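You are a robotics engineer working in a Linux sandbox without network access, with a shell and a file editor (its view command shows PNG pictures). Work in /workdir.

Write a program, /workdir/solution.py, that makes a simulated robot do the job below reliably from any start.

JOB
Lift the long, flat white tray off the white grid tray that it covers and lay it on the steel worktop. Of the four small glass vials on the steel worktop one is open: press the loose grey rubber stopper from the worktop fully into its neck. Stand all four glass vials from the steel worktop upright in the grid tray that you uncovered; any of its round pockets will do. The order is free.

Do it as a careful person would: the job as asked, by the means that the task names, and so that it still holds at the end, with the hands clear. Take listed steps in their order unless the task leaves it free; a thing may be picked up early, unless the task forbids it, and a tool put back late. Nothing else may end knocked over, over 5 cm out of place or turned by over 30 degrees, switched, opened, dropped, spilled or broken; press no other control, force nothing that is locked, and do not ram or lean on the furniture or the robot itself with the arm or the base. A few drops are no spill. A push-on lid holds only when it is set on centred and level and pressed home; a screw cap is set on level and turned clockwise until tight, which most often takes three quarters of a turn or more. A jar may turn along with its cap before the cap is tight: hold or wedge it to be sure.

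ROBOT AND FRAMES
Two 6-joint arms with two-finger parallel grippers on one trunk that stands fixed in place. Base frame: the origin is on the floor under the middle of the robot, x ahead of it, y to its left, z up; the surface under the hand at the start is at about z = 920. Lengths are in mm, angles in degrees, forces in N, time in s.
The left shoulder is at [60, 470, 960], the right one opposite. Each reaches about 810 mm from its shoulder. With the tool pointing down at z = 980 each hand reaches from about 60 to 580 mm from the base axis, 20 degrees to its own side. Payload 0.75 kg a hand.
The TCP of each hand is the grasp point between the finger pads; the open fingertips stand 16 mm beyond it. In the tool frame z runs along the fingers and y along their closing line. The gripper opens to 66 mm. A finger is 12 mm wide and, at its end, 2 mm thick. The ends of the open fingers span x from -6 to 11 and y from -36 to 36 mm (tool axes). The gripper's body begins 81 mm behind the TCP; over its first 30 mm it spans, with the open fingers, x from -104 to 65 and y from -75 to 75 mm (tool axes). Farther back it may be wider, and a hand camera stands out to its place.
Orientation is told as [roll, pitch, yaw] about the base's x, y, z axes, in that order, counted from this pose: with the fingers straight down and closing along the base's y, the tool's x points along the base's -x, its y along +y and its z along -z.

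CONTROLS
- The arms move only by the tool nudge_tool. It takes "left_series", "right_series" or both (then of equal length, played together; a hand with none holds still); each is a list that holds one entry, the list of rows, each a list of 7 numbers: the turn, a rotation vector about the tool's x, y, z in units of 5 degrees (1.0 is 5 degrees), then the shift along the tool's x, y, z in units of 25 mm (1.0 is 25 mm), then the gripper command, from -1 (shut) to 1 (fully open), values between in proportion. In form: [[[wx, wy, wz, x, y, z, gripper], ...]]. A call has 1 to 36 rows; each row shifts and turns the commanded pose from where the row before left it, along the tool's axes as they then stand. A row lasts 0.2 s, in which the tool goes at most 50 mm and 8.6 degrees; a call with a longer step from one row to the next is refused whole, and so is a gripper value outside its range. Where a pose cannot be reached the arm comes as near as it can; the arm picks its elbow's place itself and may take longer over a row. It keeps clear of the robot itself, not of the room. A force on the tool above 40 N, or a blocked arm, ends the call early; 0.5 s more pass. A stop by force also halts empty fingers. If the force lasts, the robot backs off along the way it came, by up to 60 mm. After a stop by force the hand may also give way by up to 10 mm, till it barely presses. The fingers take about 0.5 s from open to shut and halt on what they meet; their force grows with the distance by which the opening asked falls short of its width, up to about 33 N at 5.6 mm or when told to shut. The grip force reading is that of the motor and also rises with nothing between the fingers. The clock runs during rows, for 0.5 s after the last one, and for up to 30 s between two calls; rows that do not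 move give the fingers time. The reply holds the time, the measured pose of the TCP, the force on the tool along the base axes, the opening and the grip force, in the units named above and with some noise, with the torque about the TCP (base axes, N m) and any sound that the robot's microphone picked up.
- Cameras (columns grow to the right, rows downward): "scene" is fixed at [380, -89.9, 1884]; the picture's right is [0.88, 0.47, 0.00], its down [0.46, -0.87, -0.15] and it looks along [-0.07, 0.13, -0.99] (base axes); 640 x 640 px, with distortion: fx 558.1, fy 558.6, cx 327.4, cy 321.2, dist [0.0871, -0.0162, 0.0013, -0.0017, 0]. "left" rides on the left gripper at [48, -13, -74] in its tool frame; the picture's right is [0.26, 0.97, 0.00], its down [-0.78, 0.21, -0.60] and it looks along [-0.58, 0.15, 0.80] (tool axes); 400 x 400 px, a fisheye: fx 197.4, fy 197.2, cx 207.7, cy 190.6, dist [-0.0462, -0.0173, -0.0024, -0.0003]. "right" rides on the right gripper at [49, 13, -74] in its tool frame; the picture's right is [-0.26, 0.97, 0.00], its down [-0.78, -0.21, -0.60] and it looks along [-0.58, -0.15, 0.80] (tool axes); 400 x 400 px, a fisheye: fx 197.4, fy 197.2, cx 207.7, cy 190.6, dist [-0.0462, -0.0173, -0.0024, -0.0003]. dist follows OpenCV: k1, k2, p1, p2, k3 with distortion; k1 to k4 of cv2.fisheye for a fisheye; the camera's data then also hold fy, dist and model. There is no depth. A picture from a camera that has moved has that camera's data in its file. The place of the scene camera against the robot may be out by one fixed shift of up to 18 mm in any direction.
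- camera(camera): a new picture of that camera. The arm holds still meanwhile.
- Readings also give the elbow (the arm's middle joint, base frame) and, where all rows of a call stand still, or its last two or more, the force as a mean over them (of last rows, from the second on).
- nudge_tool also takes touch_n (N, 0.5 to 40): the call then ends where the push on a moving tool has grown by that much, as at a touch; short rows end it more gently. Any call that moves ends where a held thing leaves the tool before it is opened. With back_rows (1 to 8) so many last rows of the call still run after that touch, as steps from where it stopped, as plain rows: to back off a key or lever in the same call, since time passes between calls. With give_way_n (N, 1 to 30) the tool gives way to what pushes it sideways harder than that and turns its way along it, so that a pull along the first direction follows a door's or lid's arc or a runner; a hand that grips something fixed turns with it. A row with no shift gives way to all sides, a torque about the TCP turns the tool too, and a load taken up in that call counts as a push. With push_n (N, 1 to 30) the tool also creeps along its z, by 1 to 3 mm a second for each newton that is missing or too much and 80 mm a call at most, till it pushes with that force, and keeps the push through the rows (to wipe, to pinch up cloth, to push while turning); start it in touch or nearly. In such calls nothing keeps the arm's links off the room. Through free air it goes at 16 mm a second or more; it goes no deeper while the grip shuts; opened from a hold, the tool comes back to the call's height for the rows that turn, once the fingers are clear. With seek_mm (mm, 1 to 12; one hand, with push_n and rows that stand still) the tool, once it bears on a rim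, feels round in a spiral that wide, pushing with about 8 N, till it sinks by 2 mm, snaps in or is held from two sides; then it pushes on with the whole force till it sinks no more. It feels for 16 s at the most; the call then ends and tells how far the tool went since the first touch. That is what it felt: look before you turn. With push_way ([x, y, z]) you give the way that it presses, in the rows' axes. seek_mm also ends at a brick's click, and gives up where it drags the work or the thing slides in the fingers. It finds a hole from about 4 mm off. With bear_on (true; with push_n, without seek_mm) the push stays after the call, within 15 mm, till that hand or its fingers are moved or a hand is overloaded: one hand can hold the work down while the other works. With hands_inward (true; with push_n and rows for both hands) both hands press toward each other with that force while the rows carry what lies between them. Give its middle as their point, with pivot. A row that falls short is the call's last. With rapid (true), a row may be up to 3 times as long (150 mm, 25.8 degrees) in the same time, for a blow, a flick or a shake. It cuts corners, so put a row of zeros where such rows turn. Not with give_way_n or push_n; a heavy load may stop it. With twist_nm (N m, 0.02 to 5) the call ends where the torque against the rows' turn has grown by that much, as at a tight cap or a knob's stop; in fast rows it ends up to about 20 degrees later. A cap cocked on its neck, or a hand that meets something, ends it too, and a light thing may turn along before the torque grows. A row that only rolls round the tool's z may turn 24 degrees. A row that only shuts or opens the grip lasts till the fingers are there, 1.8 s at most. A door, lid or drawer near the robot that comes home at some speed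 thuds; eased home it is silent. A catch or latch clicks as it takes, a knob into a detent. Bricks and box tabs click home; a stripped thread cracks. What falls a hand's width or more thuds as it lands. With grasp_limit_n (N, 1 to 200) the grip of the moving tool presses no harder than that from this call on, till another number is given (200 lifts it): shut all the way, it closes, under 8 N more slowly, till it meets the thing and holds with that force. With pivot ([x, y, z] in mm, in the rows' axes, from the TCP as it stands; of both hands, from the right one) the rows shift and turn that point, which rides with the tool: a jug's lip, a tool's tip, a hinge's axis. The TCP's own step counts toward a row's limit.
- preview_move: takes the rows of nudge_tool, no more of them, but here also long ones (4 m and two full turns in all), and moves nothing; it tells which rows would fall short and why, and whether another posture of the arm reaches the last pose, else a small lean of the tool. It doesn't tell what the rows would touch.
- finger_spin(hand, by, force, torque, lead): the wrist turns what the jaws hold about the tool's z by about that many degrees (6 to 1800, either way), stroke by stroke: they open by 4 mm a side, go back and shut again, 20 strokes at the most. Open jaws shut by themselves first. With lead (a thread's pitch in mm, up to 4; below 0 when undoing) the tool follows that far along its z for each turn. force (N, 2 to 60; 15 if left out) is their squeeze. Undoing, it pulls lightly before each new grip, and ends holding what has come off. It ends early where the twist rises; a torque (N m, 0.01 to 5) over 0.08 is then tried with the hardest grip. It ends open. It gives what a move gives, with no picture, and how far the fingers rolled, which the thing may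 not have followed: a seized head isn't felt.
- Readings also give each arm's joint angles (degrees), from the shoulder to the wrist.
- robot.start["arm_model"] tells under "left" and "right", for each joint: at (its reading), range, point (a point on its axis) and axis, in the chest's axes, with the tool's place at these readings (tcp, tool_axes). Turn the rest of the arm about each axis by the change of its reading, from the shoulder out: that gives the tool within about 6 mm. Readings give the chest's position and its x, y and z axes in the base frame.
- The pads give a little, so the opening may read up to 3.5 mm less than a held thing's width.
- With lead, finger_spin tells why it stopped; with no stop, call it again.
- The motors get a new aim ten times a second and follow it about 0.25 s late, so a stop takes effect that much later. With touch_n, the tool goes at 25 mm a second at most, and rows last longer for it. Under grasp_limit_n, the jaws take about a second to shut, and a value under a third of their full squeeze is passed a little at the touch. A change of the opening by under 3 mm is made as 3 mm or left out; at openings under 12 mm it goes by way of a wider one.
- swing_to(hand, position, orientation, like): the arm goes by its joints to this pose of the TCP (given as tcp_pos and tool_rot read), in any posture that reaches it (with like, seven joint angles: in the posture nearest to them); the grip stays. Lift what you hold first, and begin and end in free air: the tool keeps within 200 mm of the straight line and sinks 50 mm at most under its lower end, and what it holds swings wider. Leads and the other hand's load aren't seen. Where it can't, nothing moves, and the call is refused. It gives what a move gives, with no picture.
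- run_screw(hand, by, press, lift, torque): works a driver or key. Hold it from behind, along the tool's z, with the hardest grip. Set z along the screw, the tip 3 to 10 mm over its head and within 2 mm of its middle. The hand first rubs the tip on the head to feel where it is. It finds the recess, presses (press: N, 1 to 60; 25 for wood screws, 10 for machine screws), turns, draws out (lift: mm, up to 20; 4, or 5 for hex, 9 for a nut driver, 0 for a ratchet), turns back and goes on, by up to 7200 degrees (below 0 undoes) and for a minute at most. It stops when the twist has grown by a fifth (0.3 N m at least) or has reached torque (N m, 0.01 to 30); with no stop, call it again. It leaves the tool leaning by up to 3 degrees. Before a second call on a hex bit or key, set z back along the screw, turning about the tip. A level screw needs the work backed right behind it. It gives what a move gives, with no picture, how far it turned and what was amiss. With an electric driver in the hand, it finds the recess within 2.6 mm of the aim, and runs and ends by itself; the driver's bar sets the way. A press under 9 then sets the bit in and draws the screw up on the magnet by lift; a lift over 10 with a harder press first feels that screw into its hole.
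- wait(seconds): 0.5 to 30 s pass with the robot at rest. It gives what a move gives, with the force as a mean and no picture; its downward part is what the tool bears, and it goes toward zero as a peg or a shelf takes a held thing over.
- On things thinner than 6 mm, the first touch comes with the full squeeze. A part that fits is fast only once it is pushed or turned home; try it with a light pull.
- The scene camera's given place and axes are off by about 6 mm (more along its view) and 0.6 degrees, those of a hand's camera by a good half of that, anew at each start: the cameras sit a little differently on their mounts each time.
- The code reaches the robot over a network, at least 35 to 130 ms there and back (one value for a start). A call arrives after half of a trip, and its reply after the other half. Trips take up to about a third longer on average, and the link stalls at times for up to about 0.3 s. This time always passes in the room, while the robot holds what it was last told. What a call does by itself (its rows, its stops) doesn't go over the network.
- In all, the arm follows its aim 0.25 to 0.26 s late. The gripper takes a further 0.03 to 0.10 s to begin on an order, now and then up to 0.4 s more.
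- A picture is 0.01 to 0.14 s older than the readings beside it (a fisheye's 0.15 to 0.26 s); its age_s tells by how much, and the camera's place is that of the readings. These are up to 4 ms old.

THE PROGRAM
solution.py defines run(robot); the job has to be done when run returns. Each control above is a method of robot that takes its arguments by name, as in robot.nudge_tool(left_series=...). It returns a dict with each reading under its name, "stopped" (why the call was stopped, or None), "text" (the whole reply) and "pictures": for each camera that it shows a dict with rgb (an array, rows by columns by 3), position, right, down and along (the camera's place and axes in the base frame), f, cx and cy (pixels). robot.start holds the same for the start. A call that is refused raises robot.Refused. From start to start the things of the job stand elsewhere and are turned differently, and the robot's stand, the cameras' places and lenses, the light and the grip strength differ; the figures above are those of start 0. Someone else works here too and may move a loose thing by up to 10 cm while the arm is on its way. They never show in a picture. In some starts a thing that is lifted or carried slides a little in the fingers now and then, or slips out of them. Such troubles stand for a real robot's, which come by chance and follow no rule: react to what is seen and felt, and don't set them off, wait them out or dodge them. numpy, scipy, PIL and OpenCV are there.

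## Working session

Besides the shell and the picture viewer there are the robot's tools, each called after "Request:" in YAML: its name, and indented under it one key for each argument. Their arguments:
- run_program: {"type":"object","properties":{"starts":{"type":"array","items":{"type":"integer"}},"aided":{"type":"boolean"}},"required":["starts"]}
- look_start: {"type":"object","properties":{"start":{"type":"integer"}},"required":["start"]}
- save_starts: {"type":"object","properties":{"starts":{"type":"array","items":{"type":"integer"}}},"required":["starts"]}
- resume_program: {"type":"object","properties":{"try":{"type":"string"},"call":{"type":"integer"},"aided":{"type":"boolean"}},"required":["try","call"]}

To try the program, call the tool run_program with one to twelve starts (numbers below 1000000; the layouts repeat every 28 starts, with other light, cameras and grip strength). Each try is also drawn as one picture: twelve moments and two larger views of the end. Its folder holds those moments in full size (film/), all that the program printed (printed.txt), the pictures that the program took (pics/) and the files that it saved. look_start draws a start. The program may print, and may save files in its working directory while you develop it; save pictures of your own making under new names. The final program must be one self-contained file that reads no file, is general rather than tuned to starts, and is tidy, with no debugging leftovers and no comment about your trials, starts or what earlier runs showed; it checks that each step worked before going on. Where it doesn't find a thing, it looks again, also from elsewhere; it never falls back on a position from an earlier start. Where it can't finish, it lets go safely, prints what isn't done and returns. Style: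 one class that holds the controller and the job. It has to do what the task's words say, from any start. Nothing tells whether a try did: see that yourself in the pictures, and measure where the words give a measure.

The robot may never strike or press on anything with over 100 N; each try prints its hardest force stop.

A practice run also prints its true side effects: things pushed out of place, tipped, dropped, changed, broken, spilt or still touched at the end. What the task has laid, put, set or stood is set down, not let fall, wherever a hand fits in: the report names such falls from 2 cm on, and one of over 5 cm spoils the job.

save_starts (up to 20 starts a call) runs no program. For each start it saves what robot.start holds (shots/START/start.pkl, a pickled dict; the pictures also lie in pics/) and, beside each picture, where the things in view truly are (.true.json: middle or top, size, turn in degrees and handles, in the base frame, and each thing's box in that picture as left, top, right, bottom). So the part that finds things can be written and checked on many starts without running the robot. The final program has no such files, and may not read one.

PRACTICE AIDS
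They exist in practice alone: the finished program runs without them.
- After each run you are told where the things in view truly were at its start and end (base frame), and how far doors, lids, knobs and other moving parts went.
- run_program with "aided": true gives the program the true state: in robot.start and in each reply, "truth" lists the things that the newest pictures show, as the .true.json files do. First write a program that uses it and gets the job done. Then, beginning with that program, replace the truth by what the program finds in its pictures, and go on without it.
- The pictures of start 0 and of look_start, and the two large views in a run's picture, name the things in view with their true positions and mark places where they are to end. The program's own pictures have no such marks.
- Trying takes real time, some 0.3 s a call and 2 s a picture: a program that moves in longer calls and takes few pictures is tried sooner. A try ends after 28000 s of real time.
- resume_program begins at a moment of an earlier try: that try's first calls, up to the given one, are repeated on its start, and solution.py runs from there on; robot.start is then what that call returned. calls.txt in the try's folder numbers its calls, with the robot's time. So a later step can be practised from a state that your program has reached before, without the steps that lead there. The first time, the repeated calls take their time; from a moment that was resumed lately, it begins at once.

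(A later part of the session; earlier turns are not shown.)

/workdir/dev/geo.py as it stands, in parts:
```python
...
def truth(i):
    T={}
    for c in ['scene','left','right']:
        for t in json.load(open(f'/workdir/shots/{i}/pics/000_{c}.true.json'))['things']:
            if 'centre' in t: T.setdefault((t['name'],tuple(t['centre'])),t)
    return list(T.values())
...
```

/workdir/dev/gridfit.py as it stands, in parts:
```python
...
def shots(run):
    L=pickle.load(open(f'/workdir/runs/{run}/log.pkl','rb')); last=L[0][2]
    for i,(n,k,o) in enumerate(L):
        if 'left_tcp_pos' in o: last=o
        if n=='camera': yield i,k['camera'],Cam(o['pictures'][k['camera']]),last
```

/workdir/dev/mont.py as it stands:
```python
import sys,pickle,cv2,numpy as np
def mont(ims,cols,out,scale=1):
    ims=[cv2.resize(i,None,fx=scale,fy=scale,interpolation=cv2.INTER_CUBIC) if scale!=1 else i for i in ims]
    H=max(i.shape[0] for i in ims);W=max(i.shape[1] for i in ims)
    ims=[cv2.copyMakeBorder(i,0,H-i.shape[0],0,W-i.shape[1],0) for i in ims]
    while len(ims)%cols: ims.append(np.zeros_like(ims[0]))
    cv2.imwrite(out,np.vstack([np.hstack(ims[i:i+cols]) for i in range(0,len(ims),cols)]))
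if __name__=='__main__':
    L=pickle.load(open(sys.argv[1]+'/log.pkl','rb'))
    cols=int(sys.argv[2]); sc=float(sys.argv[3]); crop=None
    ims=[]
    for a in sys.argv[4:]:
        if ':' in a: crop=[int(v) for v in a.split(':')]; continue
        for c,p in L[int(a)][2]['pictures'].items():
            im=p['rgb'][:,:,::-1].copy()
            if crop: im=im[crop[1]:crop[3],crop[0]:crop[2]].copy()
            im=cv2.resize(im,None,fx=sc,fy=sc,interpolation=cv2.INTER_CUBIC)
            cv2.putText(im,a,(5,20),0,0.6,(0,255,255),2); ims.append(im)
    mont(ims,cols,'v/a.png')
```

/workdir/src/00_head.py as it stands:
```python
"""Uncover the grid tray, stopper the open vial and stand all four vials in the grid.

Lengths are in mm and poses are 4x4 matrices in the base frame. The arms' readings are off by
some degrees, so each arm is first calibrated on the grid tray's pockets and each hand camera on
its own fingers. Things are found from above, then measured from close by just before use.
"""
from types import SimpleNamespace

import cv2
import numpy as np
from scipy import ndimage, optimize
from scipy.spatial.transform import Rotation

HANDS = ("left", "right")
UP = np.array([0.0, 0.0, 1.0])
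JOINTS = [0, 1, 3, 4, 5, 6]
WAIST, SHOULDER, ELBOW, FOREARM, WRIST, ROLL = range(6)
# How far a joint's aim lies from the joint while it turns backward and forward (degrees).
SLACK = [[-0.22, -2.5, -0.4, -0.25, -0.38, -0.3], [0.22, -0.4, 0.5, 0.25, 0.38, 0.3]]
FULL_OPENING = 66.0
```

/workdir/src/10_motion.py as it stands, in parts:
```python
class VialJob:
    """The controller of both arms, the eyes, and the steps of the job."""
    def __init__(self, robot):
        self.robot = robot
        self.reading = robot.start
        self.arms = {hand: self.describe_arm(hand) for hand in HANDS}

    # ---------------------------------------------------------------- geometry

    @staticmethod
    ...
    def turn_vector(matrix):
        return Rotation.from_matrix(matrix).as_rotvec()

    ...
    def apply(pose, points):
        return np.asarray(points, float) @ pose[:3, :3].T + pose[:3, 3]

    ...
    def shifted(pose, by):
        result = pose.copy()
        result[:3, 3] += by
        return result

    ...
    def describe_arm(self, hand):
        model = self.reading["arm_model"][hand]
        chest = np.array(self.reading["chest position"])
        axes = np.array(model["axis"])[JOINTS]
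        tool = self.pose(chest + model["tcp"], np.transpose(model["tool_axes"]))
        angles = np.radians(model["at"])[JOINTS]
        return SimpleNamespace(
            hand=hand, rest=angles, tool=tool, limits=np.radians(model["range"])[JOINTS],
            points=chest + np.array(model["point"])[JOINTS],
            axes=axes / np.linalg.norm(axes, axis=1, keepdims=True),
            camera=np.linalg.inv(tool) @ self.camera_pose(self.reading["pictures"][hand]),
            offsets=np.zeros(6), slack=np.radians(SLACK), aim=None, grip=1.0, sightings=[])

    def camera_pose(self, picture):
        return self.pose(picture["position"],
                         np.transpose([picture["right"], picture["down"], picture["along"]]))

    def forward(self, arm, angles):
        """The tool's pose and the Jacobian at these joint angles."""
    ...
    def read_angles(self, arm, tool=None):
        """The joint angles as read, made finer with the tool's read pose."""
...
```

```bash
cd /workdir; cat runs/009_start3/printed.txt | cut -c1-170 | head -60
```

```text
relax moved [-0.7 -0.5 -0. ]
relax moved [ 0.3 -0.1 -0.4]
0 [ 466. -206. 1075.] 1 [ 0  0  0] err [-0.61 -1.43  1.7 ] [-0.1  -0.14 -0.11  0.    0.36]
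0 [ 466. -206. 1075.] 1 [  0   0 -30] err [-0.11  0.87 -5.2 ] [ 0.05  0.21  0.65  0.1  -0.55]
0 [ 466. -206. 1075.] 1 [ -4.   3. -30.] err [-1.54 -0.63 -3.1 ] [ 0.16  0.03  0.53 -0.3   0.05]
0 [ 466. -206. 1075.] 1 [  0   0 -40] err [-1.21 -0.63 -1.  ] [ 0.02 -0.    0.19 -0.    0.22]
0 [ 466. -206. 1075.] 1 [  0   0 -10] err [-0.61  0.37 -1.2 ] [ 0.03  0.15 -0.02  0.1   0.18]
1 [ 523. -288. 1075.] 23 [ 0  0  0] err [-1.73 -0.26  0.8 ] [ 0.01 -0.38  0.39  0.09 -0.06]
1 [ 523. -288. 1075.] 23 [  0   0 -30] err [-0.33  0.95  0.4 ] [ 0.05 -0.03 -0.03  0.19  0.  ]
1 [ 523. -288. 1075.] 23 [ -3.   3. -30.] err [ 0.77 -0.06 -0.4 ] [ 0.02  0.11 -0.06 -0.16 -0.1 ]
1 [ 523. -288. 1075.] 23 [  0   0 -40] err [-0.53 -0.86  0.8 ] [-0.02 -0.26  0.25 -0.14 -0.14]
1 [ 523. -288. 1075.] 23 [  0   0 -10] err [-2.33 -0.86  0.  ] [ 0.   -0.34  0.41  0.01  0.18]
2 [ 378. -152. 1075.] 1 [ 0  0  0] err [-1.13 -0.44  3.3 ] [ 0.02 -0.38 -0.07  0.1   0.15]
2 [ 378. -152. 1075.] 1 [  0   0 -30] err [ 0.77  0.06  1.3 ] [-0.06 -0.   -0.25  0.    0.05]
2 [ 378. -152. 1075.] 1 [ -3.   1. -30.] err [-0.32 -0.81  0.2 ] [-0.04 -0.39  0.55 -0.   -0.45]
2 [ 378. -152. 1075.] 1 [  0   0 -40] err [-0.13 -0.14  0.5 ] [ 0.   -0.11  0.07 -0.   -0.05]
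2 [ 378. -152. 1075.] 1 [  0   0 -10] err [ 0.67 -0.14 -0.9 ] [-0.03  0.23 -0.17 -0.1   0.15]
3 [ 460. -166. 1075.] 32 [ 0  0  0] err [-0.4  -0.99 -0.3 ] [ 0.01 -0.29  0.5  -0.23 -0.4 ]
3 [ 460. -166. 1075.] 32 [  0   0 -30] err [-1.1  -0.19 -0.4 ] [-0.06 -0.07  0.09  0.39  0.19]
3 [ 460. -166. 1075.] 32 [  4.   1. -30.] err [ 0.45 -0.07  0.8 ] [-0.06 -0.   -0.12  0.07  0.03]
3 [ 460. -166. 1075.] 32 [  0   0 -40] err [-0.   -0.49  1.1 ] [-0.02 -0.18  0.1  -0.09 -0.11]
3 [ 460. -166. 1075.] 32 [  0   0 -10] err [-1.6  -0.59  0.3 ] [-0.01 -0.31  0.35  0.21 -0.03]
4 [  426.    11.  1075.] 30 [ 0  0  0] err [-0.62  1.88 -0.1 ] [ 0.13  0.48 -0.85  0.07  0.46]
4 [  426.    11.  1075.] 30 [  0   0 -30] err [ 2.68 -0.62 -4.4 ] [-0.18  0.45 -0.02 -0.19 -0.15]
4 [  426.    11.  1075.] 30 [ -1.   1. -30.] err [ 1.02  0.51 -3.7 ] [-0.05  0.53 -0.32  0.02  0.18]
4 [  426.    11.  1075.] 30 [  0   0 -40] err [ 0.58 -0.02 -4.  ] [-0.07  0.26  0.23  0.08 -0.2 ]
4 [  426.    11.  1075.] 30 [  0   0 -10] err [ 1.28 -0.32  0.6 ] [-0.05  0.3  -0.66 -0.2   0.45]
5 [ 455. -182. 1075.] 13 [ 0  0  0] err [ 2.38  0.23  0.3 ] [-0.04  0.27 -0.43 -0.25 -0.11]
5 [ 455. -182. 1075.] 13 [  0   0 -30] err [-1.42 -0.07  1.4 ] [ 0.05 -0.59  0.68  0.1  -0.55]
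5 [ 455. -182. 1075.] 13 [  3.  -2. -30.] err [-1.34 -1.39  1.5 ] [-0.06 -0.52  0.52  0.05 -0.16]
5 [ 455. -182. 1075.] 13 [  0   0 -40] err [ 0.88  0.13  1.9 ] [-0.02 -0.1  -0.16 -0.06 -0.11]
5 [ 455. -182. 1075.] 13 [  0   0 -10] err [-0.92 -0.47  1.3 ] [ 0.08 -0.17  0.   -0.15  0.2 ]
6 [ 322.   -9. 1075.] 25 [ 0  0  0] err [ 0.16 -1.13  0.  ] [-0.03 -0.14  0.18 -0.14  0.04]
6 [ 322.   -9. 1075.] 25 [  0   0 -30] err [-0.54  0.77  2.  ] [ 0.1  -0.06 -0.24 -0.01  0.08]
6 [ 322.   -9. 1075.] 25 [ -2.   3. -30.] err [ 0.24 -0.44  0.2 ] [-0.07 -0.13  0.19  0.07 -0.17]
6 [ 322.   -9. 1075.] 25 [  0   0 -40] err [ 1.06 -0.13  0.  ] [-0.1   0.08 -0.11 -0.03  0.02]
6 [ 322.   -9. 1075.] 25 [  0   0 -10] err [-0.64 -0.03 -1.5 ] [-0.   -0.03  0.31  0.18 -0.19]
7 [ 387. -247. 1075.] 14 [ 0  0  0] err [ 0.41 -0.5   2.8 ] [-0.15 -0.36 -0.03  0.12 -0.21]
7 [ 387. -247. 1075.] 14 [  0   0 -30] err [-0.59  0.4   2.  ] [ 0.08 -0.26 -0.04  0.03  0.01]
7 [ 387. -247. 1075.] 14 [  2.  -2. -30.] err [ 0.44 -0.94  0.1 ] [-0.14 -0.09  0.1  -0.02 -0.1 ]
7 [ 387. -247. 1075.] 14 [  0   0 -40] err [-0.09  0.1   0.7 ] [-0.   -0.07 -0.04  0.05  0.02]
7 [ 387. -247. 1075.] 14 [  0   0 -10] err [ 0.61 -1.2   1.2 ] [-0.16 -0.22  0.07 -0.06 -0.14]
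[[-0.13 -2.2  -0.67 -0.26  0.08 -0.21]
 [ 0.21 -0.2  -0.23  0.21  0.06  0.33]]
sh 1 [399.5, -329.3, 950.1] [ 0.02 -0.02 -0.67 -0.24  0.21  0.23] [-7.7, -1.8, 0.6] [-0.02, 0.06, -0.01] None
sh 2 [399.6, -329.5, 943.2] [ 0.06 -0.16 -0.59 -0.24  0.16  0.17] [-7.2, -1.8, 1.4] [-0.04, 0.23, -0.03] None
sh 3 [399.5, -329.6, 938.1] [ 0.06  0.08 -0.63 -0.24  0.27  0.18] [-3.5, -1.1, 3.3] [-0.11, 0.29, -0.01] None
sh 4 [399.6, -330.0, 935.7] [ 0.13  0.68 -0.59 -0.24  0.23  0.24] [-12.7, -4.4, 6.9] [0.12, -0.27, -0.01] None
sh 5 [399.9, -330.0, 935.6] [ 0.14  1.44 -0.3  -0.23 -0.12  0.25] [-17.3, -6.9, 16.0] [0.13, -0.3, -0.01] None
sh 6 [400.1, -330.1, 935.6] [ 0.17  2.16  0.06 -0.23 -0.61  0.27] [-21.3, -8.4, 22.1] [0.11, -0.3, -0.02] None
sh 7 [400.4, -329.8, 935.6] [ 0.14  3.1   0.15 -0.23 -0.63  0.25] [-20.5, -8.3, 31.1] [0.15, -0.09, -0.06] None
sh 8 [399.7, -328.6, 935.8] [ 0.11 -1.06 -0.58 -0.02  0.12  0.13] [0.7, 0.9, -1.4] [-0.01, 0.04, 0.02] None
sh 9 [400.0, -328.5, 935.9] [ 0.04 -1.03 -0.59 -0.03  0.09  0.05] [-0.5, 0.7, -2.0] [0.0, -0.2, 0.07] None
sh 10 [400.2, -328.4, 935.9] [ 0.04 -1.03 -0.6  -0.03  0.11  0.05] [-0.6, 0.0, -4.2] [0.1, -0.33, 0.02] None
sh 11 [400.4, -328.5, 935.9] [ 0.04 -1.03 -0.6  -0.03  0.11  0.05] [-1.0, -0.2, -4.5] [0.07, -0.34, 0.02] None
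sh 12 [400.5, -328.5, 935.9] [ 0.04 -0.99 -0.66 -0.03  0.22  0.06] [-0.5, -0.9, -1.6] [0.01, -0.11, 0.02] None
push 5 [403.6, -328.6, 935.8] [0.1, -1.7, 22.1] [4.6, 1.8, 19.5] None ['time_s: 165.3', 'stops so far: 5, the hardest at 53 N']
push 10 [403.6, -328.6, 935.8] [0.1, -1.7, 22.1] [0.4, 1.3, 14.7] None ['time_s: 168.3', 'stops so far: 5, the hardest at 53 N']
push 20 [403.6, -328.7, 935.8] [0.1, -2.3, 22.1] [-1.9, 0.0, 25.0] None ['time_s: 171.3', 'stops so far: 5, the hardest at 53 N']
push 30 [403.7, -328.8, 935.7] [0.1, -2.8, 22.1] [-4.7, -1.7, 38.1] None ['time_s: 174.3', 'stops so far: 5, the hardest at 53 N']
```

```bash
cd /workdir; tail -n 48 runs/008_start3/solution.py
```

```text
def run(robot):
    np.set_printoptions(precision=2,suppress=True,linewidth=220,sign=' ')
    x=X(robot); h='right'; A=Arm(robot.start,h)
    st=dict(p=x.pose(h)[0],R=x.pose(h)[1])
    def path(qs):
        rows=[]
        for q in qs:
            p,R=A.fk(q); rows+=x.rows(st['p'],st['R'],p,R,1.,25); st.update(p=p,R=R)
        o=x.call('nudge_tool',right_series=[rows]); st['q']=qs[-1].copy()
        return A.ik(*x.pose(h),rq(o,h))
    rng=np.random.default_rng(0)
    D=np.radians([[-.22,.2],[-2,.4],[-.3,.55],[-.25,.35],[-.38,.38],[-.3,.3]])
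    for k,(P,th) in enumerate([([395,-45,1012],25),([330,-150,985],0)]):
        P=np.array(P,float); R=lean(radial(h,P),th)
        q0=A.ik(P,R,rq(x.last,h))
        qu=A.ik(P+[0,0,40],R,q0); path([qu])
        for dd in ([0,0,40],[10,0,45],[0,0,30]):
            t=x.last['time_s']
            x.call('swing_to',hand=h,position=(P+dd).tolist(),orientation=[0,-th,float(radial(h,P))]); st.update(p=P+dd,R=R)
            print('swing',x.last['time_s']-t,P+dd-x.pose(h)[0],np.degrees(A.ik(P+dd,R,q0)-A.ik(*x.pose(h),q0)),'%.1f'%x.dt)
        for mode in range(4):
          for t in range(5):
            qu=A.ik(P+[*rng.uniform(-15,15,2),40],R,q0); path([qu])
            qm=path([qu+(q0-qu)*f+D[:,1]*[0,1,0,0,0,0] for f in np.linspace(.15,1,7)])
            errs=[]; z0=x.pose(h)[0][2]-P[2]; extra=np.zeros(6)
            for it in range(9):
                e=P-x.pose(h)[0]; errs.append(np.linalg.norm(e[:2]))
                if errs[-1]<0.4 and (mode!=9): break
                J=A.jac(qm)[:2][:,[0,4]]; d=np.zeros(6); d[[0,4]]=np.linalg.solve(J,e[:2]); mm=np.zeros(6); mm[[0,4]]=np.abs(d[[0,4]])*np.linalg.norm(J,axis=0)
                q=st['q'].copy(); act=mm>0.25
                if mode==0:
                    for j in np.where(act)[0]:
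                        want=qm[j]+d[j]*0.8+D[j,int(d[j]>0)]*0.9
                        q[j]=max(want,q[j]+0.7*d[j]) if d[j]>0 else min(want,q[j]+0.7*d[j])
                    qm=path([q])
                elif mode==1:
                    q[act]=(qm+d+extra)[act] if it==0 else (q+d)[act]
                    a=np.radians([0.6,0,0,0,1.2,0])*act
                    qm=path([q+a*(1-i/8)*(-1)**i for i in range(8)]+[q])
                elif mode==2:
                    q[act]=(qm+d+extra)[act] if it==0 else (q+d)[act]
                    a=np.radians([0.,0,-1.2,0,0.8,0])
                    qm=path([q+a*(1-i/8)*(-1)**i for i in range(8)]+[q])
                elif mode==3:
                    q[act]=(q+0.8*d)[act]; qm=path([q,q])
            p0=x.pose(h)[0]; q=st['q'].copy(); q[1]=qm[1]+D[1,1]
            seq=[q+np.radians([0,1.,0,0,0,0])*f for f in np.linspace(.2,1,5)]
            path(seq); print(k,mode,'z0 %.1f'%z0,np.array(errs),'descent',x.pose(h)[0]-p0)
```

```bash
mkdir -p /workdir/src && cd /workdir && cat > src/20_eyes.py <<'E'

    # ---------------------------------------------------------------- pictures

    def look(self, arm=None):
        """A new picture from this arm's camera, or from above, with the camera's true pose."""
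        name = arm.hand if arm else "scene"
        picture = self.robot.camera(camera=name)["pictures"][name]
        gray = picture["rgb"].astype(np.float32).mean(axis=2)
        view = SimpleNamespace(picture=picture, arm=arm, pose=self.camera_pose(picture),
                               gray=cv2.GaussianBlur(gray, (0, 0), 0.6), clear=np.ones_like(gray))
        if arm:
            view.angles = self.read_angles(arm, view.pose @ np.linalg.inv(arm.camera))
            view.opening = self.reading[f"{name}_gripper_width"]
            view.tool = self.forward(arm, view.angles + arm.offsets)[0]
            view.pose = view.tool @ arm.mount
            view.clear = self.clear_part(view)
        else:
            view.pose = self.scene_correction @ view.pose
        slope = cv2.Sobel(view.gray, -1, 1, 0, scale=0.125) + 1j * cv2.Sobel(view.gray, -1, 0, 1, scale=0.125)
        grain = slope ** 2 / (np.abs(slope) ** 2 + FAINT_EDGE ** 2) * view.clear
        view.grain = np.dstack([grain.real, grain.imag]).astype(np.float32)
        return view

    def project(self, view, points, pose=None):
        """The pixels of these points as complex numbers, column + 1j * row."""
        pose = view.pose if pose is None else pose
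        local = (points - pose[:3, 3]) @ pose[:3, :3]
        across, depth = local[..., 0] + 1j * local[..., 1], local[..., 2]
        lens = view.picture
        k = lens["dist"]
        if lens["model"] == "fisheye":
            radius = np.abs(across) + 1e-9
            angle = np.minimum(np.arctan2(radius, depth), 1.5)
            flat = across / radius * angle * np.polyval([*k[3::-1], 1], angle ** 2)
        else:
            flat = across / depth
            square, skew = np.abs(flat) ** 2, k[3] + 1j * k[2]
            flat = flat * np.polyval([k[4], k[1], k[0], 1], square) + 2 * skew * square + np.conj(skew) * flat ** 2
        return lens["f"] * flat.real + lens["cx"] + 1j * (lens["fy"] * flat.imag + lens["cy"])

    @staticmethod
    def sample(image, pixels):
        """The image's values at these pixels, 0 outside it."""
        count = pixels.size
        table = np.resize(pixels.astype(np.complex64), (count // 1024 + 1, 1024))
        values = cv2.remap(image, table.view(np.float32).reshape(-1, 1024, 2), None, cv2.INTER_LINEAR)
        return values.reshape(table.size, -1)[:count].reshape(pixels.shape + image.shape[2:])

    def clear_part(self, view):
        """1 where a hand's picture shows the room, 0 on the fingers and outside the lens."""
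        clear = np.zeros_like(view.gray)
        cv2.circle(clear, (round(view.picture["cx"]), round(view.picture["cy"])), 192, 1, -1)
        for side in (-1, 1):
            for near, far in zip(FINGER[:-1], FINGER[1:]):
                corners = self.finger_corners(np.array([near, far]), view.opening, side)
                pixels = self.project(view, corners.reshape(-1, 3), view.arm.mount)
                hull = cv2.convexHull(np.round(np.c_[pixels.real, pixels.imag]).astype(np.int32))
                cv2.fillConvexPoly(clear, hull, 0)
        return cv2.erode(clear, np.ones((3, 3)))

    @staticmethod
    def finger_corners(sections, opening, side):
        """The corners, in the tool frame, of these cross-sections of one finger."""
        corners = np.stack([sections[:, [x, y, 0]] for x in (1, 2) for y in (3, 4)], axis=1)
        return (corners + [0, opening / 2, 0]) * [1, side, 1]

    # ---------------------------------------------------------------- outlines

    @staticmethod
    def arc(radius, height, count, first=0, last=360):
        """Short strokes (count x 2 ends x 3) along a level circle, counter-clockwise."""
        angles = np.radians(first + (last - first) * (np.arange(count) + 0.5) / count)[:, None] + [-0.02, 0.02]
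        return np.stack([radius * np.cos(angles), radius * np.sin(angles), np.full_like(angles, height)], axis=-1)

    @staticmethod
    def line(start, end, count):
        """Short strokes (count x 2 ends x 3) along a straight line."""
        shares = ((np.arange(count) + 0.5) / count)[:, None, None] + np.array([[-0.005], [0.005]])
        return np.asarray(start, float) + shares * np.subtract(end, start)

    def likeness(self, view, strokes):
        """How well edges in the picture run along each of these strokes, from -1 to 1."""
        ends = self.project(view, strokes)
        way = ends[..., 1] - ends[..., 0]
        way = (way / (np.abs(way) + 1e-9)) ** 2
        grain = self.sample(view.grain, ends.mean(axis=-1))
        return -grain[..., 0] * way.real - grain[..., 1] * way.imag

    def snap(self, view, ends, reach, mask):
        """The edge next to each projected stroke that is brighter on the stroke's right."""
        way = ends[:, 1] - ends[:, 0]
        middles, normals = ends.mean(axis=1), 1j * way / np.abs(way)
        steps = np.arange(-reach - 1, reach + 1.01, 0.25)
        pixels = middles[:, None] + steps * normals[:, None]
        profile = self.sample(view.gray, pixels)
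        rise = profile[:, 4:] - profile[:, :-4]
        best = rise[:, 2:-2].argmax(axis=1) + 2
        before, peak, after = (rise[np.arange(len(rise)), best + step] for step in (-2, 0, 2))
        offset = steps[best + 2] + np.clip(0.25 * (before - after) / (before - 2 * peak + after - 1e-6), -0.5, 0.5)
        found = (peak > 6) & (peak >= before) & (peak >= after) & (self.sample(mask, pixels).min(axis=1) > 0.5)
        return middles + offset * normals, normals, found

    def fit_edges(self, view, ends_at, spread, reaches, mask=None):
        """Fit the numbers, expected within `spread` of 0, from which `ends_at` projects an outline.

        Gives the numbers and which strokes then lie on an edge.
        """
        spread = np.r_[spread, 0.4]
        scaled = np.zeros(len(spread))
        for reach in reaches:
            edges, normals, found = self.snap(view, ends_at((scaled * spread)[:-1]), reach,
                                              view.clear if mask is None else mask)

            def misses(trial):
                *numbers, blur = trial * spread
                return ((ends_at(np.array(numbers)).mean(axis=1) - edges) / normals).real + blur

            for _ in range(3):
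                miss = misses(scaled)
                slopes = np.stack([misses(scaled + step) - miss for step in 1e-3 * np.eye(len(spread))], axis=1) * 1e3
                weights = found / (1 + (miss / (reach / 3)) ** 2) / 0.3
                scaled -= np.linalg.solve(slopes.T * weights @ slopes + np.eye(len(spread)),
                                          slopes.T @ (weights * miss) + scaled)
        return (scaled * spread)[:-1], found & (np.abs(misses(scaled)) < 0.7)

    def nudged(self, pose, change, about):
        """`pose` turned about a point by change[3:] (radians) and shifted by change[:3]."""
        turn = self.turn(change[3:])
        return self.pose(about + turn @ (pose[:3, 3] - about) + change[:3], turn @ pose[:3, :3])

    # ---------------------------------------------------------------- the grid and calibration

    def spot_grid(self, view, near, span, tilts, yaws):
        """Search the picture for the pattern of pockets; gives the grid's pose as it appears."""
        pitch, best = 2.5, (0.0, None)
        xs, ys = (np.arange(-half - 125, half + 125, pitch) for half in span)
        plane = np.stack(np.meshgrid(xs, ys, [0.0], indexing="ij"), axis=-1)[:, :, 0]
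        within = (np.abs(plane[..., :2]) <= span).all(axis=-1)
        reachable = self.apply(near, plane)[..., 0] < WORK_AREA[0][1]
        radii = np.hypot(*np.mgrid[-8:9, -8:9]) * pitch
        for tilt in [(0, 0, 0, a, b, 0) for a in np.radians(tilts) for b in np.radians(tilts)]:
            frame = self.nudged(near, np.array(tilt), near[:3, 3])
            pixels = self.project(view, self.apply(frame, plane))
            top = np.log(self.sample(view.gray, pixels) + 10)
            around = cv2.erode(cv2.dilate(top, np.ones((3, 3))), np.uint8(np.abs(radii - 16.3) < 1.3))
            pocket = np.clip(around - cv2.dilate(top, np.uint8(radii < 7)), 0, 0.1) * 10
            pocket *= reachable & (self.sample(view.clear, pixels) > 0.5)
            for yaw in np.radians(yaws):
                pattern = np.zeros((101, 101), np.float32)
                cells = np.round(POCKETS @ self.turn(yaw * UP).T / pitch).astype(int) + 50
                pattern[cells[:, 0], cells[:, 1]] = 1
                score = cv2.filter2D(cv2.GaussianBlur(pocket, (0, 0), 1), -1, pattern) * within
                cell = np.unravel_index(score.argmax(), score.shape)
                if score[cell] > best[0]:
                    best = score[cell], frame @ self.pose(plane[cell], self.turn(yaw * UP))
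        return best[1]

    def fit_grid(self, view, guess, reaches=(4, 3, 2, 1.5)):
        """The grid's pose as it appears in this picture, from the rims of its pockets, or None."""
        if guess is None:
            return None
        rims = (POCKETS[:, None, None] + self.arc(POCKET_RADIUS, 0, 20)).reshape(-1, 2, 3)
        change, on_edge = self.fit_edges(
            view, lambda c: self.project(view, self.apply(self.nudged(guess, c, guess[:3, 3]), rims)),
            [5, 5, 5] + [0.05 if view.arm else 0.01] * 3, reaches)
        view.pockets = on_edge.reshape(len(POCKETS), -1).mean(axis=1)
        return self.nudged(guess, change, guess[:3, 3]) if (view.pockets > 0.5).sum() >= 7 else None

    def finger_edges(self, opening):
        """Strokes along the fingers' outlines as a hand camera sees them, bright side right."""
        corners = np.array([[-18, 4.6, -30], [-2.8, 0.5, 12], [0.3, 0.07, 16.7], [5.6, 0.07, 16.7],
                            [8.9, 3.7, 14], [13, 12.1, -6]]) + [0, opening / 2, 0]
        strokes = np.vstack([self.line(*corners[i:i + 2], count) for i, count in ((0, 15), (2, 4), (4, 11))])
        return np.vstack([strokes[:, ::-1], strokes * [1, -1, 1]])

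    def calibrate_mount(self, arm, views):
        """Find where the camera sits on the hand, from its fingers at several openings."""
        strokes = [self.finger_edges(view.opening) for view in views]
        shifts = np.stack(np.meshgrid(*[np.arange(-14, 14.1, 1.0)] * 3), axis=-1).reshape(-1, 3)
        score = -0.002 * (shifts ** 2).sum(axis=1)
        for view, edges in zip(views, strokes):
            ends = self.project(view, edges[::2] - shifts[:, None, None], arm.camera)
            side = 2j * np.exp(1j * np.angle(ends[..., 1] - ends[..., 0]))
            bright, dark = (np.log(self.sample(view.gray, ends[..., 0] + sign * side) + 20) for sign in (1, -1))
            score += np.clip(bright - dark, -0.5, 0.7).sum(axis=1)
        start = self.shifted(arm.camera, shifts[score.argmax()])
        changes = []
        for view, edges in zip(views, strokes):
            change, on_edge = self.fit_edges(
                view, lambda c: self.project(view, edges, self.nudged(start, c, FINGERTIPS)),
                [2, 2, 2, 0.003, 0.003, 0.003], (3, 2, 1.5), mask=np.ones_like(view.gray))
            if min(on_edge[:30].sum(), on_edge[30:].sum()) >= 15:
                changes.append(change)
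        if changes:
            arm.mount = self.nudged(start, np.median(changes, axis=0), FINGERTIPS)
        return bool(changes)

    def calibrate(self):
        """Fit the joints' offsets and the grid's pose to all sightings of the grid."""
        arms, start = list(self.arms.values()), self.grid

        def grid_at(numbers):
            return self.pose([*numbers[:2], GRID_TOP + numbers[2]], self.turn(numbers[3] * UP))

        def misses(numbers):
            grid = grid_at(numbers)
            result = [[numbers[2] / 1.5], numbers[4:] / np.radians([1, 1, 1, 3, 3, 3] * 2)]
            for arm, offsets in zip(arms, numbers[4:].reshape(2, 6)):
                for angles, camera in arm.sightings:
                    seen = grid @ camera @ np.linalg.inv(arm.mount)
                    error = np.linalg.inv(self.forward(arm, angles + offsets)[0]) @ seen
                    result += [error[:3, 3] / 0.6, self.turn_vector(error[:3, :3]) / np.radians(0.3)]
            return np.concatenate(result)

        guess = np.r_[start[:3, 3] - GRID_TOP * UP, self.turn_vector(start[:3, :3])[2], arms[0].offsets, arms[1].offsets]
        best = optimize.least_squares(misses, guess, loss="soft_l1", f_scale=2, x_scale=[1] * 3 + [0.003] * 13)
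        self.grid = grid_at(best.x)
        arms[0].offsets, arms[1].offsets = best.x[4:].reshape(2, 6)
        return best.fun[13:]
E
python3 - <<'E'
import re
p='/workdir/src/00_head.py'; s=open(p).read()
s=s.replace('''FULL_OPENING = 66.0
''','''FULL_OPENING = 66.0
# Cross-sections of a finger in the tool frame: z, x from and to, y from and to beyond the opening.
FINGER = np.array([[16.7, -1.1, 8.5, 0, 2.8], [-6, -9.3, 13, 2.2, 12.1], [-22, -15, 19, 3.8, 24],
                   [-36, -20, 22, 5.2, 38], [-50, -25, 22, 6.6, 48], [-66, -31, 22, 8.2, 48]])
FINGERTIPS = np.array([3.6, 0.0, 16.7])
FAINT_EDGE = 4.0

WORKTOP = 920.0
WORK_AREA = (200.0, 700.0), (-620.0, 720.0)
GRID_TOP = WORKTOP + 28
POCKETS = np.array([[36.4 * row, 32.5 * (column - 2.5), 0] for row in range(-2, 3) for column in range(6)])
POCKET_RADIUS, POCKET_DEPTH = 14.4, 16.0
''')
open(p,'w').write(s)
p='/workdir/src/10_motion.py'; s=open(p).read()
s=s.replace('''        angles = np.radians(model["at"])[JOINTS]
        return SimpleNamespace(
            hand=hand, rest=angles, tool=tool, limits=np.radians(model["range"])[JOINTS],
            points=chest + np.array(model["point"])[JOINTS],
            axes=axes / np.linalg.norm(axes, axis=1, keepdims=True),
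            camera=np.linalg.inv(tool) @ self.camera_pose(self.reading["pictures"][hand]),
''','''        camera = np.linalg.inv(tool) @ self.camera_pose(self.reading["pictures"][hand])
        return SimpleNamespace(
            hand=hand, rest=np.radians(model["at"])[JOINTS], limits=np.radians(model["range"])[JOINTS],
            points=chest + np.array(model["point"])[JOINTS], tool=tool,
            axes=axes / np.linalg.norm(axes, axis=1, keepdims=True), camera=camera, mount=camera,
''')
s=s.replace('''        self.arms = {hand: self.describe_arm(hand) for hand in HANDS}
''','''        self.arms = {hand: self.describe_arm(hand) for hand in HANDS}
        self.scene_correction = np.eye(4)
        self.grid = None
''')
open(p,'w').write(s)
E
cat > dev/off.py <<'E'
import sys,os,pickle,time,json,glob,numpy as np,cv2
sys.path.insert(0,'/workdir/dev')
from mont import mont
from geo import truth,start
src=''.join(open(f).read() for f in sorted(glob.glob('/workdir/src/[0-8]*.py')))
open('/tmp/joined.py','w').write(src)
exec(compile(src,'/tmp/joined.py','exec'))
np.set_printoptions(precision=2,suppress=True,linewidth=220,sign=' ')
class Fake:
    def __init__(s,st): s.start=st; s.cur=st
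    def camera(s,camera): return s.cur
def load(run): return pickle.load(open(f'/workdir/runs/{run}/log.pkl','rb'))
def replay(J,L,i):
    n,k,o=L[i]
    for j in range(i,-1,-1):
        if 'left_tcp_pos' in L[j][2]: J.reading=L[j][2]; break
    J.robot.cur=o
    return J.look(J.arms.get(k['camera']))
def show(view,pix=(),sc=2,crop=None,mask=False,gamma=1.,label=None):
    im=view.picture['rgb'][:,:,::-1].copy()
    if gamma!=1: im=(255*(im/255.)**gamma).astype(np.uint8)
    if mask: im[view.clear<.5,2]=120
    x0=y0=0
    if crop is not None:
        x0,y0,x1,y1=[int(v) for v in crop]; im=cv2.copyMakeBorder(im,200,200,200,200,0)[y0+200:y1+200,x0+200:x1+200]
    im=cv2.resize(im,None,fx=sc,fy=sc,interpolation=cv2.INTER_CUBIC)
    for P,col in zip(pix,[(0,0,255),(0,255,0),(255,128,0),(0,255,255)]*9):
        for p in np.ravel(P): cv2.circle(im,(int(((p.real-x0+.5)*sc-.5)*4),int(((p.imag-y0+.5)*sc-.5)*4)),4,col,-1,shift=2)
    if label is not None: cv2.putText(im,str(label),(3,14),0,0.5,(0,255,255),1)
    return im
E
cat > /tmp/a.py <<'E'
exec(open('/workdir/dev/off.py').read())
ims=[];E=[]
for i in range(28):
    st=start(i); J=VialJob(Fake(st))
    for h in HANDS:
        a=J.arms[h]; v=J.look(a); t=time.time(); ok=J.calibrate_mount(a,[v]); 
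        d=np.linalg.inv(a.camera)@a.mount
        E.append(np.r_[a.mount[:3,3]-a.camera[:3,3],np.degrees(J.turn_vector(d[:3,:3]))])
        if not ok or i<3: print(i,h,ok,E[-1],time.time()-t)
        if not ok or i<3: v=J.look(a); ims.append(show(v,[J.project(v,J.finger_edges(v.opening),a.mount)[:,0]],1.3,mask=True,gamma=.6,label=(i,h)))
print(np.std(E,0),np.abs(E).max(0))
mont(ims[:12],3,'/workdir/v/a.png')
E
python3 /tmp/a.py
```

```text
0 left True [ 1.71  3.41  1.29  0.09  0.02 -0.3 ] 0.34450697898864746
0 right True [-2.76  0.69 -4.81 -0.04  0.04 -0.18] 0.20311474800109863
1 left True [-2.27  3.73  2.05 -0.02  0.07  0.05] 0.16553354263305664
1 right True [ 0.41 -1.4  -1.35  0.04  0.04 -0.08] 0.17059659957885742
2 left True [-5.26 -2.83  3.9  -0.05 -0.05  0.25] 0.16932320594787598
2 right True [-0.64  1.21 -0.89  0.02  0.06 -0.19] 0.16761088371276855
[ 2.8   2.15  3.53  0.04  0.04  0.16] [  7.98   4.6   12.13   0.09   0.15   0.33]
```

View /workdir/v/a.png

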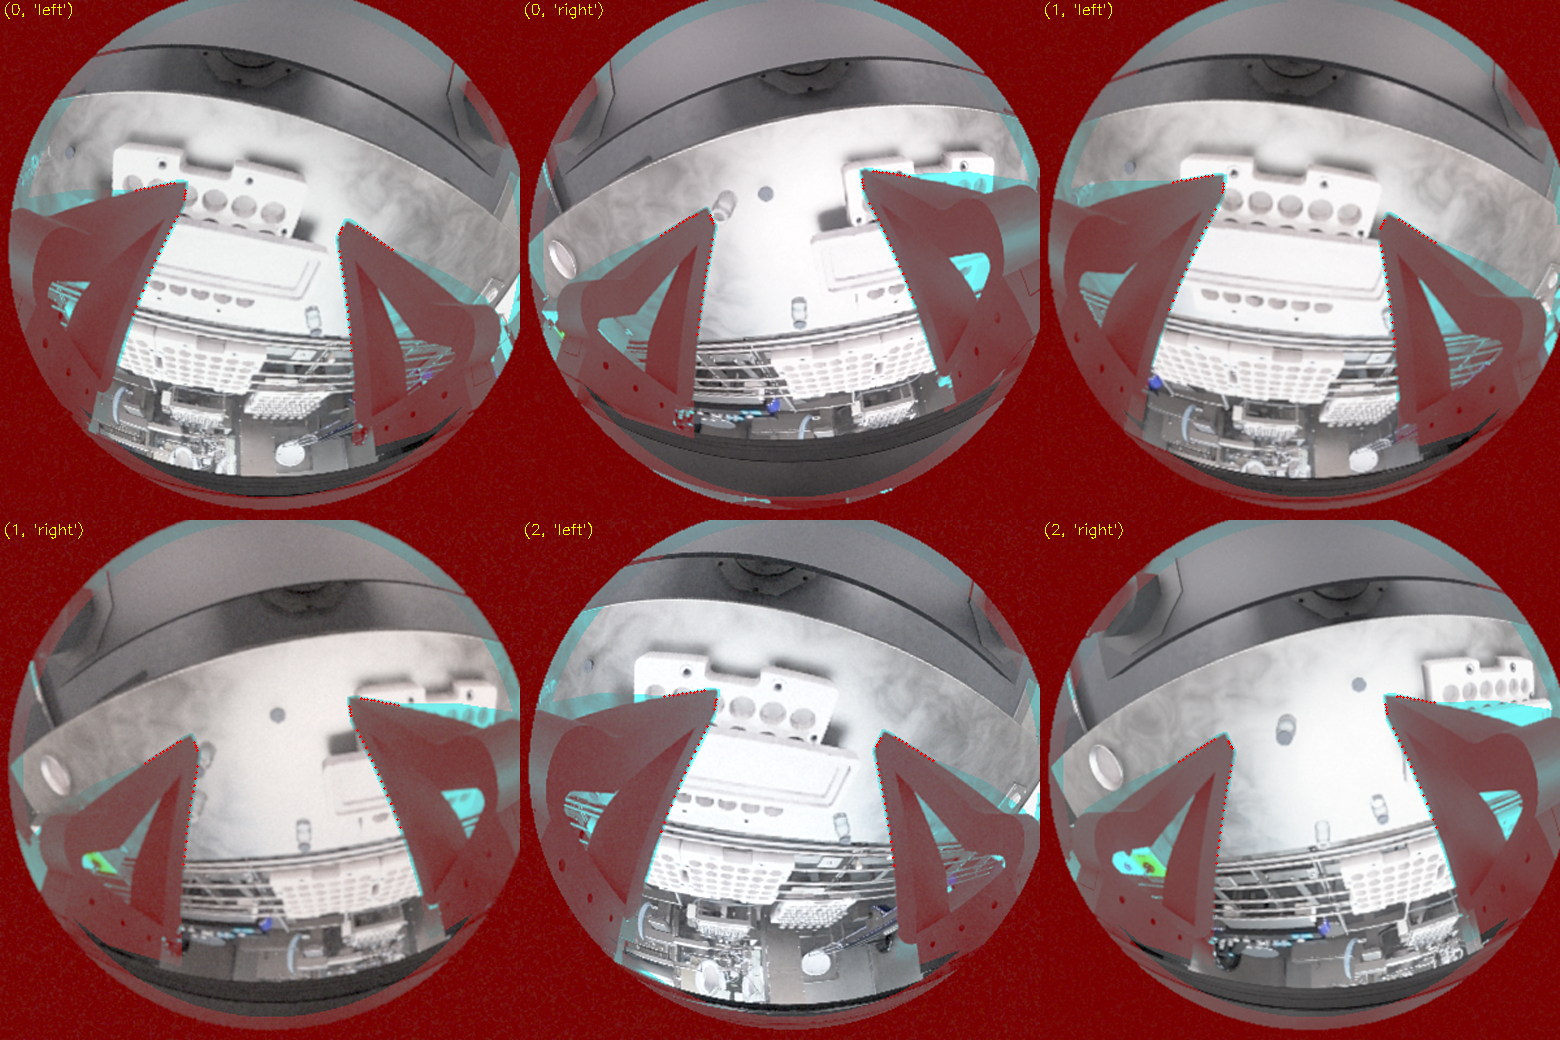

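```bash
cd /workdir && sed -i 's/\[-22, -15, 19, 3.8, 24\]/[-22, -15, 15, 3.8, 22]/; s/\[-36, -20, 22, 5.2, 38\], \[-50, -25, 22, 6.6, 48\], \[-66, -31, 22, 8.2, 48\]/[-36, -20, 17, 5.2, 32], [-50, -25, 19, 6.6, 44], [-66, -31, 22, 8.2, 48]/' src/00_head.py && cat > /tmp/a.py <<'E'
exec(open('/workdir/dev/off.py').read())
ims=[];E=[]
def desc(J,T,G): return np.r_[T[:3,3]-G,np.degrees(J.turn_vector(T[:3,:3]))]
for i in range(28):
    st=start(i); J=VialJob(Fake(st)); G=np.array([t for t in truth(i) if 'grid' in t['name']][0]['centre'])+[0,0,14]
    v=J.look(); t=time.time()
    g0=J.spot_grid(v,J.pose([450,50,GRID_TOP],np.eye(3)),(250,450),[0],np.arange(-88,90,4)); t1=time.time()-t
    g=J.fit_grid(v,g0,(2,1.5,1.5))
    s='%d scene %s %s %d %.1fs'%(i,desc(J,g0,G)[[0,1,5]],None if g is None else desc(J,g,G),(v.pockets>.5).sum(),t1)
    for h in HANDS:
        a=J.arms[h]; J.calibrate_mount(a,[J.look(a)]); v=J.look(a); t=time.time()
        g0=J.spot_grid(v,J.pose(G,np.eye(3)),(55,55),np.arange(-6,7,3),np.arange(-8,9,2)); g=J.fit_grid(v,g0)
        s+=' | %s %d %.1fs'%(None if g is None else desc(J,g,G).round(0),(v.pockets>.5).sum(),time.time()-t)
    print(s)
E
python3 /tmp/a.py
```

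```text
0 scene [ 7.5 -7.5  0. ] [ 6.21 -7.44  3.4  -0.23 -0.13  0.5 ] 11 0.3s | [-4. 18.  1. -2. -1. -1.] 8 0.5s | None 2 0.5s
1 scene [ -7.5 -10.    0. ] [-8.62 -9.28 -2.62  0.33  0.37 -0.24] 10 0.3s | [ 6.  2.  4. -1. -3.  5.] 11 0.5s | None 1 0.5s
2 scene [-2.5  5.   0. ] [-3.16  4.81  1.61 -0.    0.65 -0.34] 12 0.3s | None 5 0.5s | None 6 0.5s
3 scene [ 12.5  12.5   0. ] [11.7  12.06 -0.13  0.13  0.17  0.48] 12 0.3s | [  7. -13.   7.  -1.  -3.  -2.] 9 0.5s | None 6 0.5s
4 scene [ 0.  5.  0.] [-2.43  5.31  8.51  0.05 -0.06 -0.11] 10 0.3s | [ 1. 10. -3.  2.  0. -1.] 10 0.5s | None 6 0.5s
5 scene [ 17.5   7.5   0. ] [16.2   7.62 -1.38 -0.11 -0.08 -0.29] 12 0.3s | [14. 17.  3.  3. -4.  2.] 11 0.5s | None 5 0.5s
6 scene [ 17.5 -10.    0. ] [17.92 -9.68  0.05  0.01  0.25 -0.55] 12 0.3s | [-14.   7. -10.  -1.   4.   2.] 8 0.5s | None 3 0.5s
7 scene [ 5.  -2.5  0. ] [ 4.79 -1.38  2.66 -0.11 -0.15 -0.4 ] 11 0.3s | [-7.  1. -2. -3.  1.  4.] 11 0.5s | None 4 0.5s
8 scene [ 12.5   0.    0. ] [11.48 -0.89  4.59 -0.6  -0.55 -0.07] 12 0.3s | [-2.  9. -6.  2.  0. -0.] 9 0.5s | None 5 0.5s
9 scene [ 20.  10.   0.] [ 20.24   8.55   1.5    0.05   0.08   0.76] 12 0.3s | [15. 36.  9.  1. -6.  4.] 9 0.5s | None 3 0.5s
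10 scene [  5.  10.   0.] [ 4.35  9.44 -4.46 -0.36  0.16 -0.33] 12 0.3s | [ 2.  1. -0. -0. -1.  1.] 7 0.5s | None 6 0.5s
11 scene [ 12.5   7.5   0. ] [11.67  7.73  4.71  0.04  0.46 -0.09] 12 0.3s | [ 2. -5.  0.  0. -1. -3.] 10 0.5s | None 4 0.5s
12 scene [  7.5 -17.5   0. ] [  6.88 -16.11  -6.46  -0.65   0.03   0.18] 12 0.3s | [ 1. -6. -0. -0. -1. -1.] 9 0.5s | None 6 0.5s
13 scene [ 0. -5.  0.] [-1.87 -5.08  6.51  0.12 -0.31  0.6 ] 10 0.3s | [10. 13.  2.  3. -3.  0.] 12 0.5s | None 5 0.5s
14 scene [-15.  20.   0.] [-16.51  19.53   0.07   0.47   0.28  -0.26] 12 0.3s | None 0 0.5s | None 0 0.5s
15 scene [ 22.5 -10.    0. ] [23.76 -9.11 -7.53 -1.13 -0.54  0.29] 12 0.3s | [ 8. 36.  1.  2. -3. -0.] 7 0.5s | None 5 0.5s
16 scene [  0.  -12.5   0. ] [ -0.56 -13.41  -0.16  -0.2    0.15   0.01] 12 0.3s | [-1. 32. -1. -2. -1.  3.] 7 0.5s | None 5 0.5s
17 scene [ 0. -5.  0.] [-1.24 -3.98  2.74  0.04 -0.    0.62] 10 0.2s | [-7. -4. -4. -1.  0. -0.] 8 0.5s | None 6 0.5s
18 scene [ 2.5 -7.5  0. ] [ 2.52 -9.25 -1.16 -0.48  0.03  0.47] 12 0.3s | [-7. -3. -3. -2.  1.  1.] 11 0.5s | None 5 0.5s
19 scene [ 12.5  12.5   0. ] [10.53 12.97 -3.91  0.48 -0.19 -0.2 ] 12 0.3s | None 4 0.5s | None 3 0.5s
20 scene [-5.   2.5  0. ] [-5.05  1.23 -3.82  0.09  0.64 -0.14] 12 0.3s | [-9. -0. -6. -1.  2.  1.] 9 0.5s | None 6 0.5s
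21 scene [-15.  10.   0.] [-16.12   9.79  -4.11  -0.39   0.11  -0.53] 12 0.3s | [13. 14.  3.  3. -3.  1.] 10 0.5s | None 4 0.5s
22 scene [-2.5 -5.   0. ] [-4.2  -6.61  1.94 -0.42 -0.21  0.04] 12 0.3s | [-3. -4. -2. -0. -0. -1.] 7 0.5s | None 1 0.5s
23 scene [ 0. -5.  0.] [ 0.74 -8.04  9.41 -0.72  0.76  0.38] 12 0.3s | [ 5. 27.  7.  0. -2. -0.] 8 0.5s | None 5 0.5s
24 scene [  2.5 -20.    0. ] [ -0.02 -18.69  -7.22  -0.79   0.36   0.27] 12 0.3s | [10. 14. -0.  3. -2.  1.] 11 0.5s | None 2 0.5s
25 scene [ 15.   5.   0.] [15.78  4.66  3.68 -0.39  0.37 -0.08] 12 0.3s | [22. 17.  6.  5. -5.  0.] 11 0.5s | None 5 0.5s
26 scene [-5.  12.5  0. ] [-5.81 11.28  4.53 -0.22 -0.32  0.  ] 12 0.3s | [11.  6. -0.  2. -4. -1.] 10 0.5s | None 4 0.5s
27 scene [-10.   5.   0.] [-11.29   7.15 -12.74  -0.95   0.68  -0.23] 12 0.3s | [-8.  7. -7.  1.  2. -1.] 11 0.5s | None 4 0.5s
```

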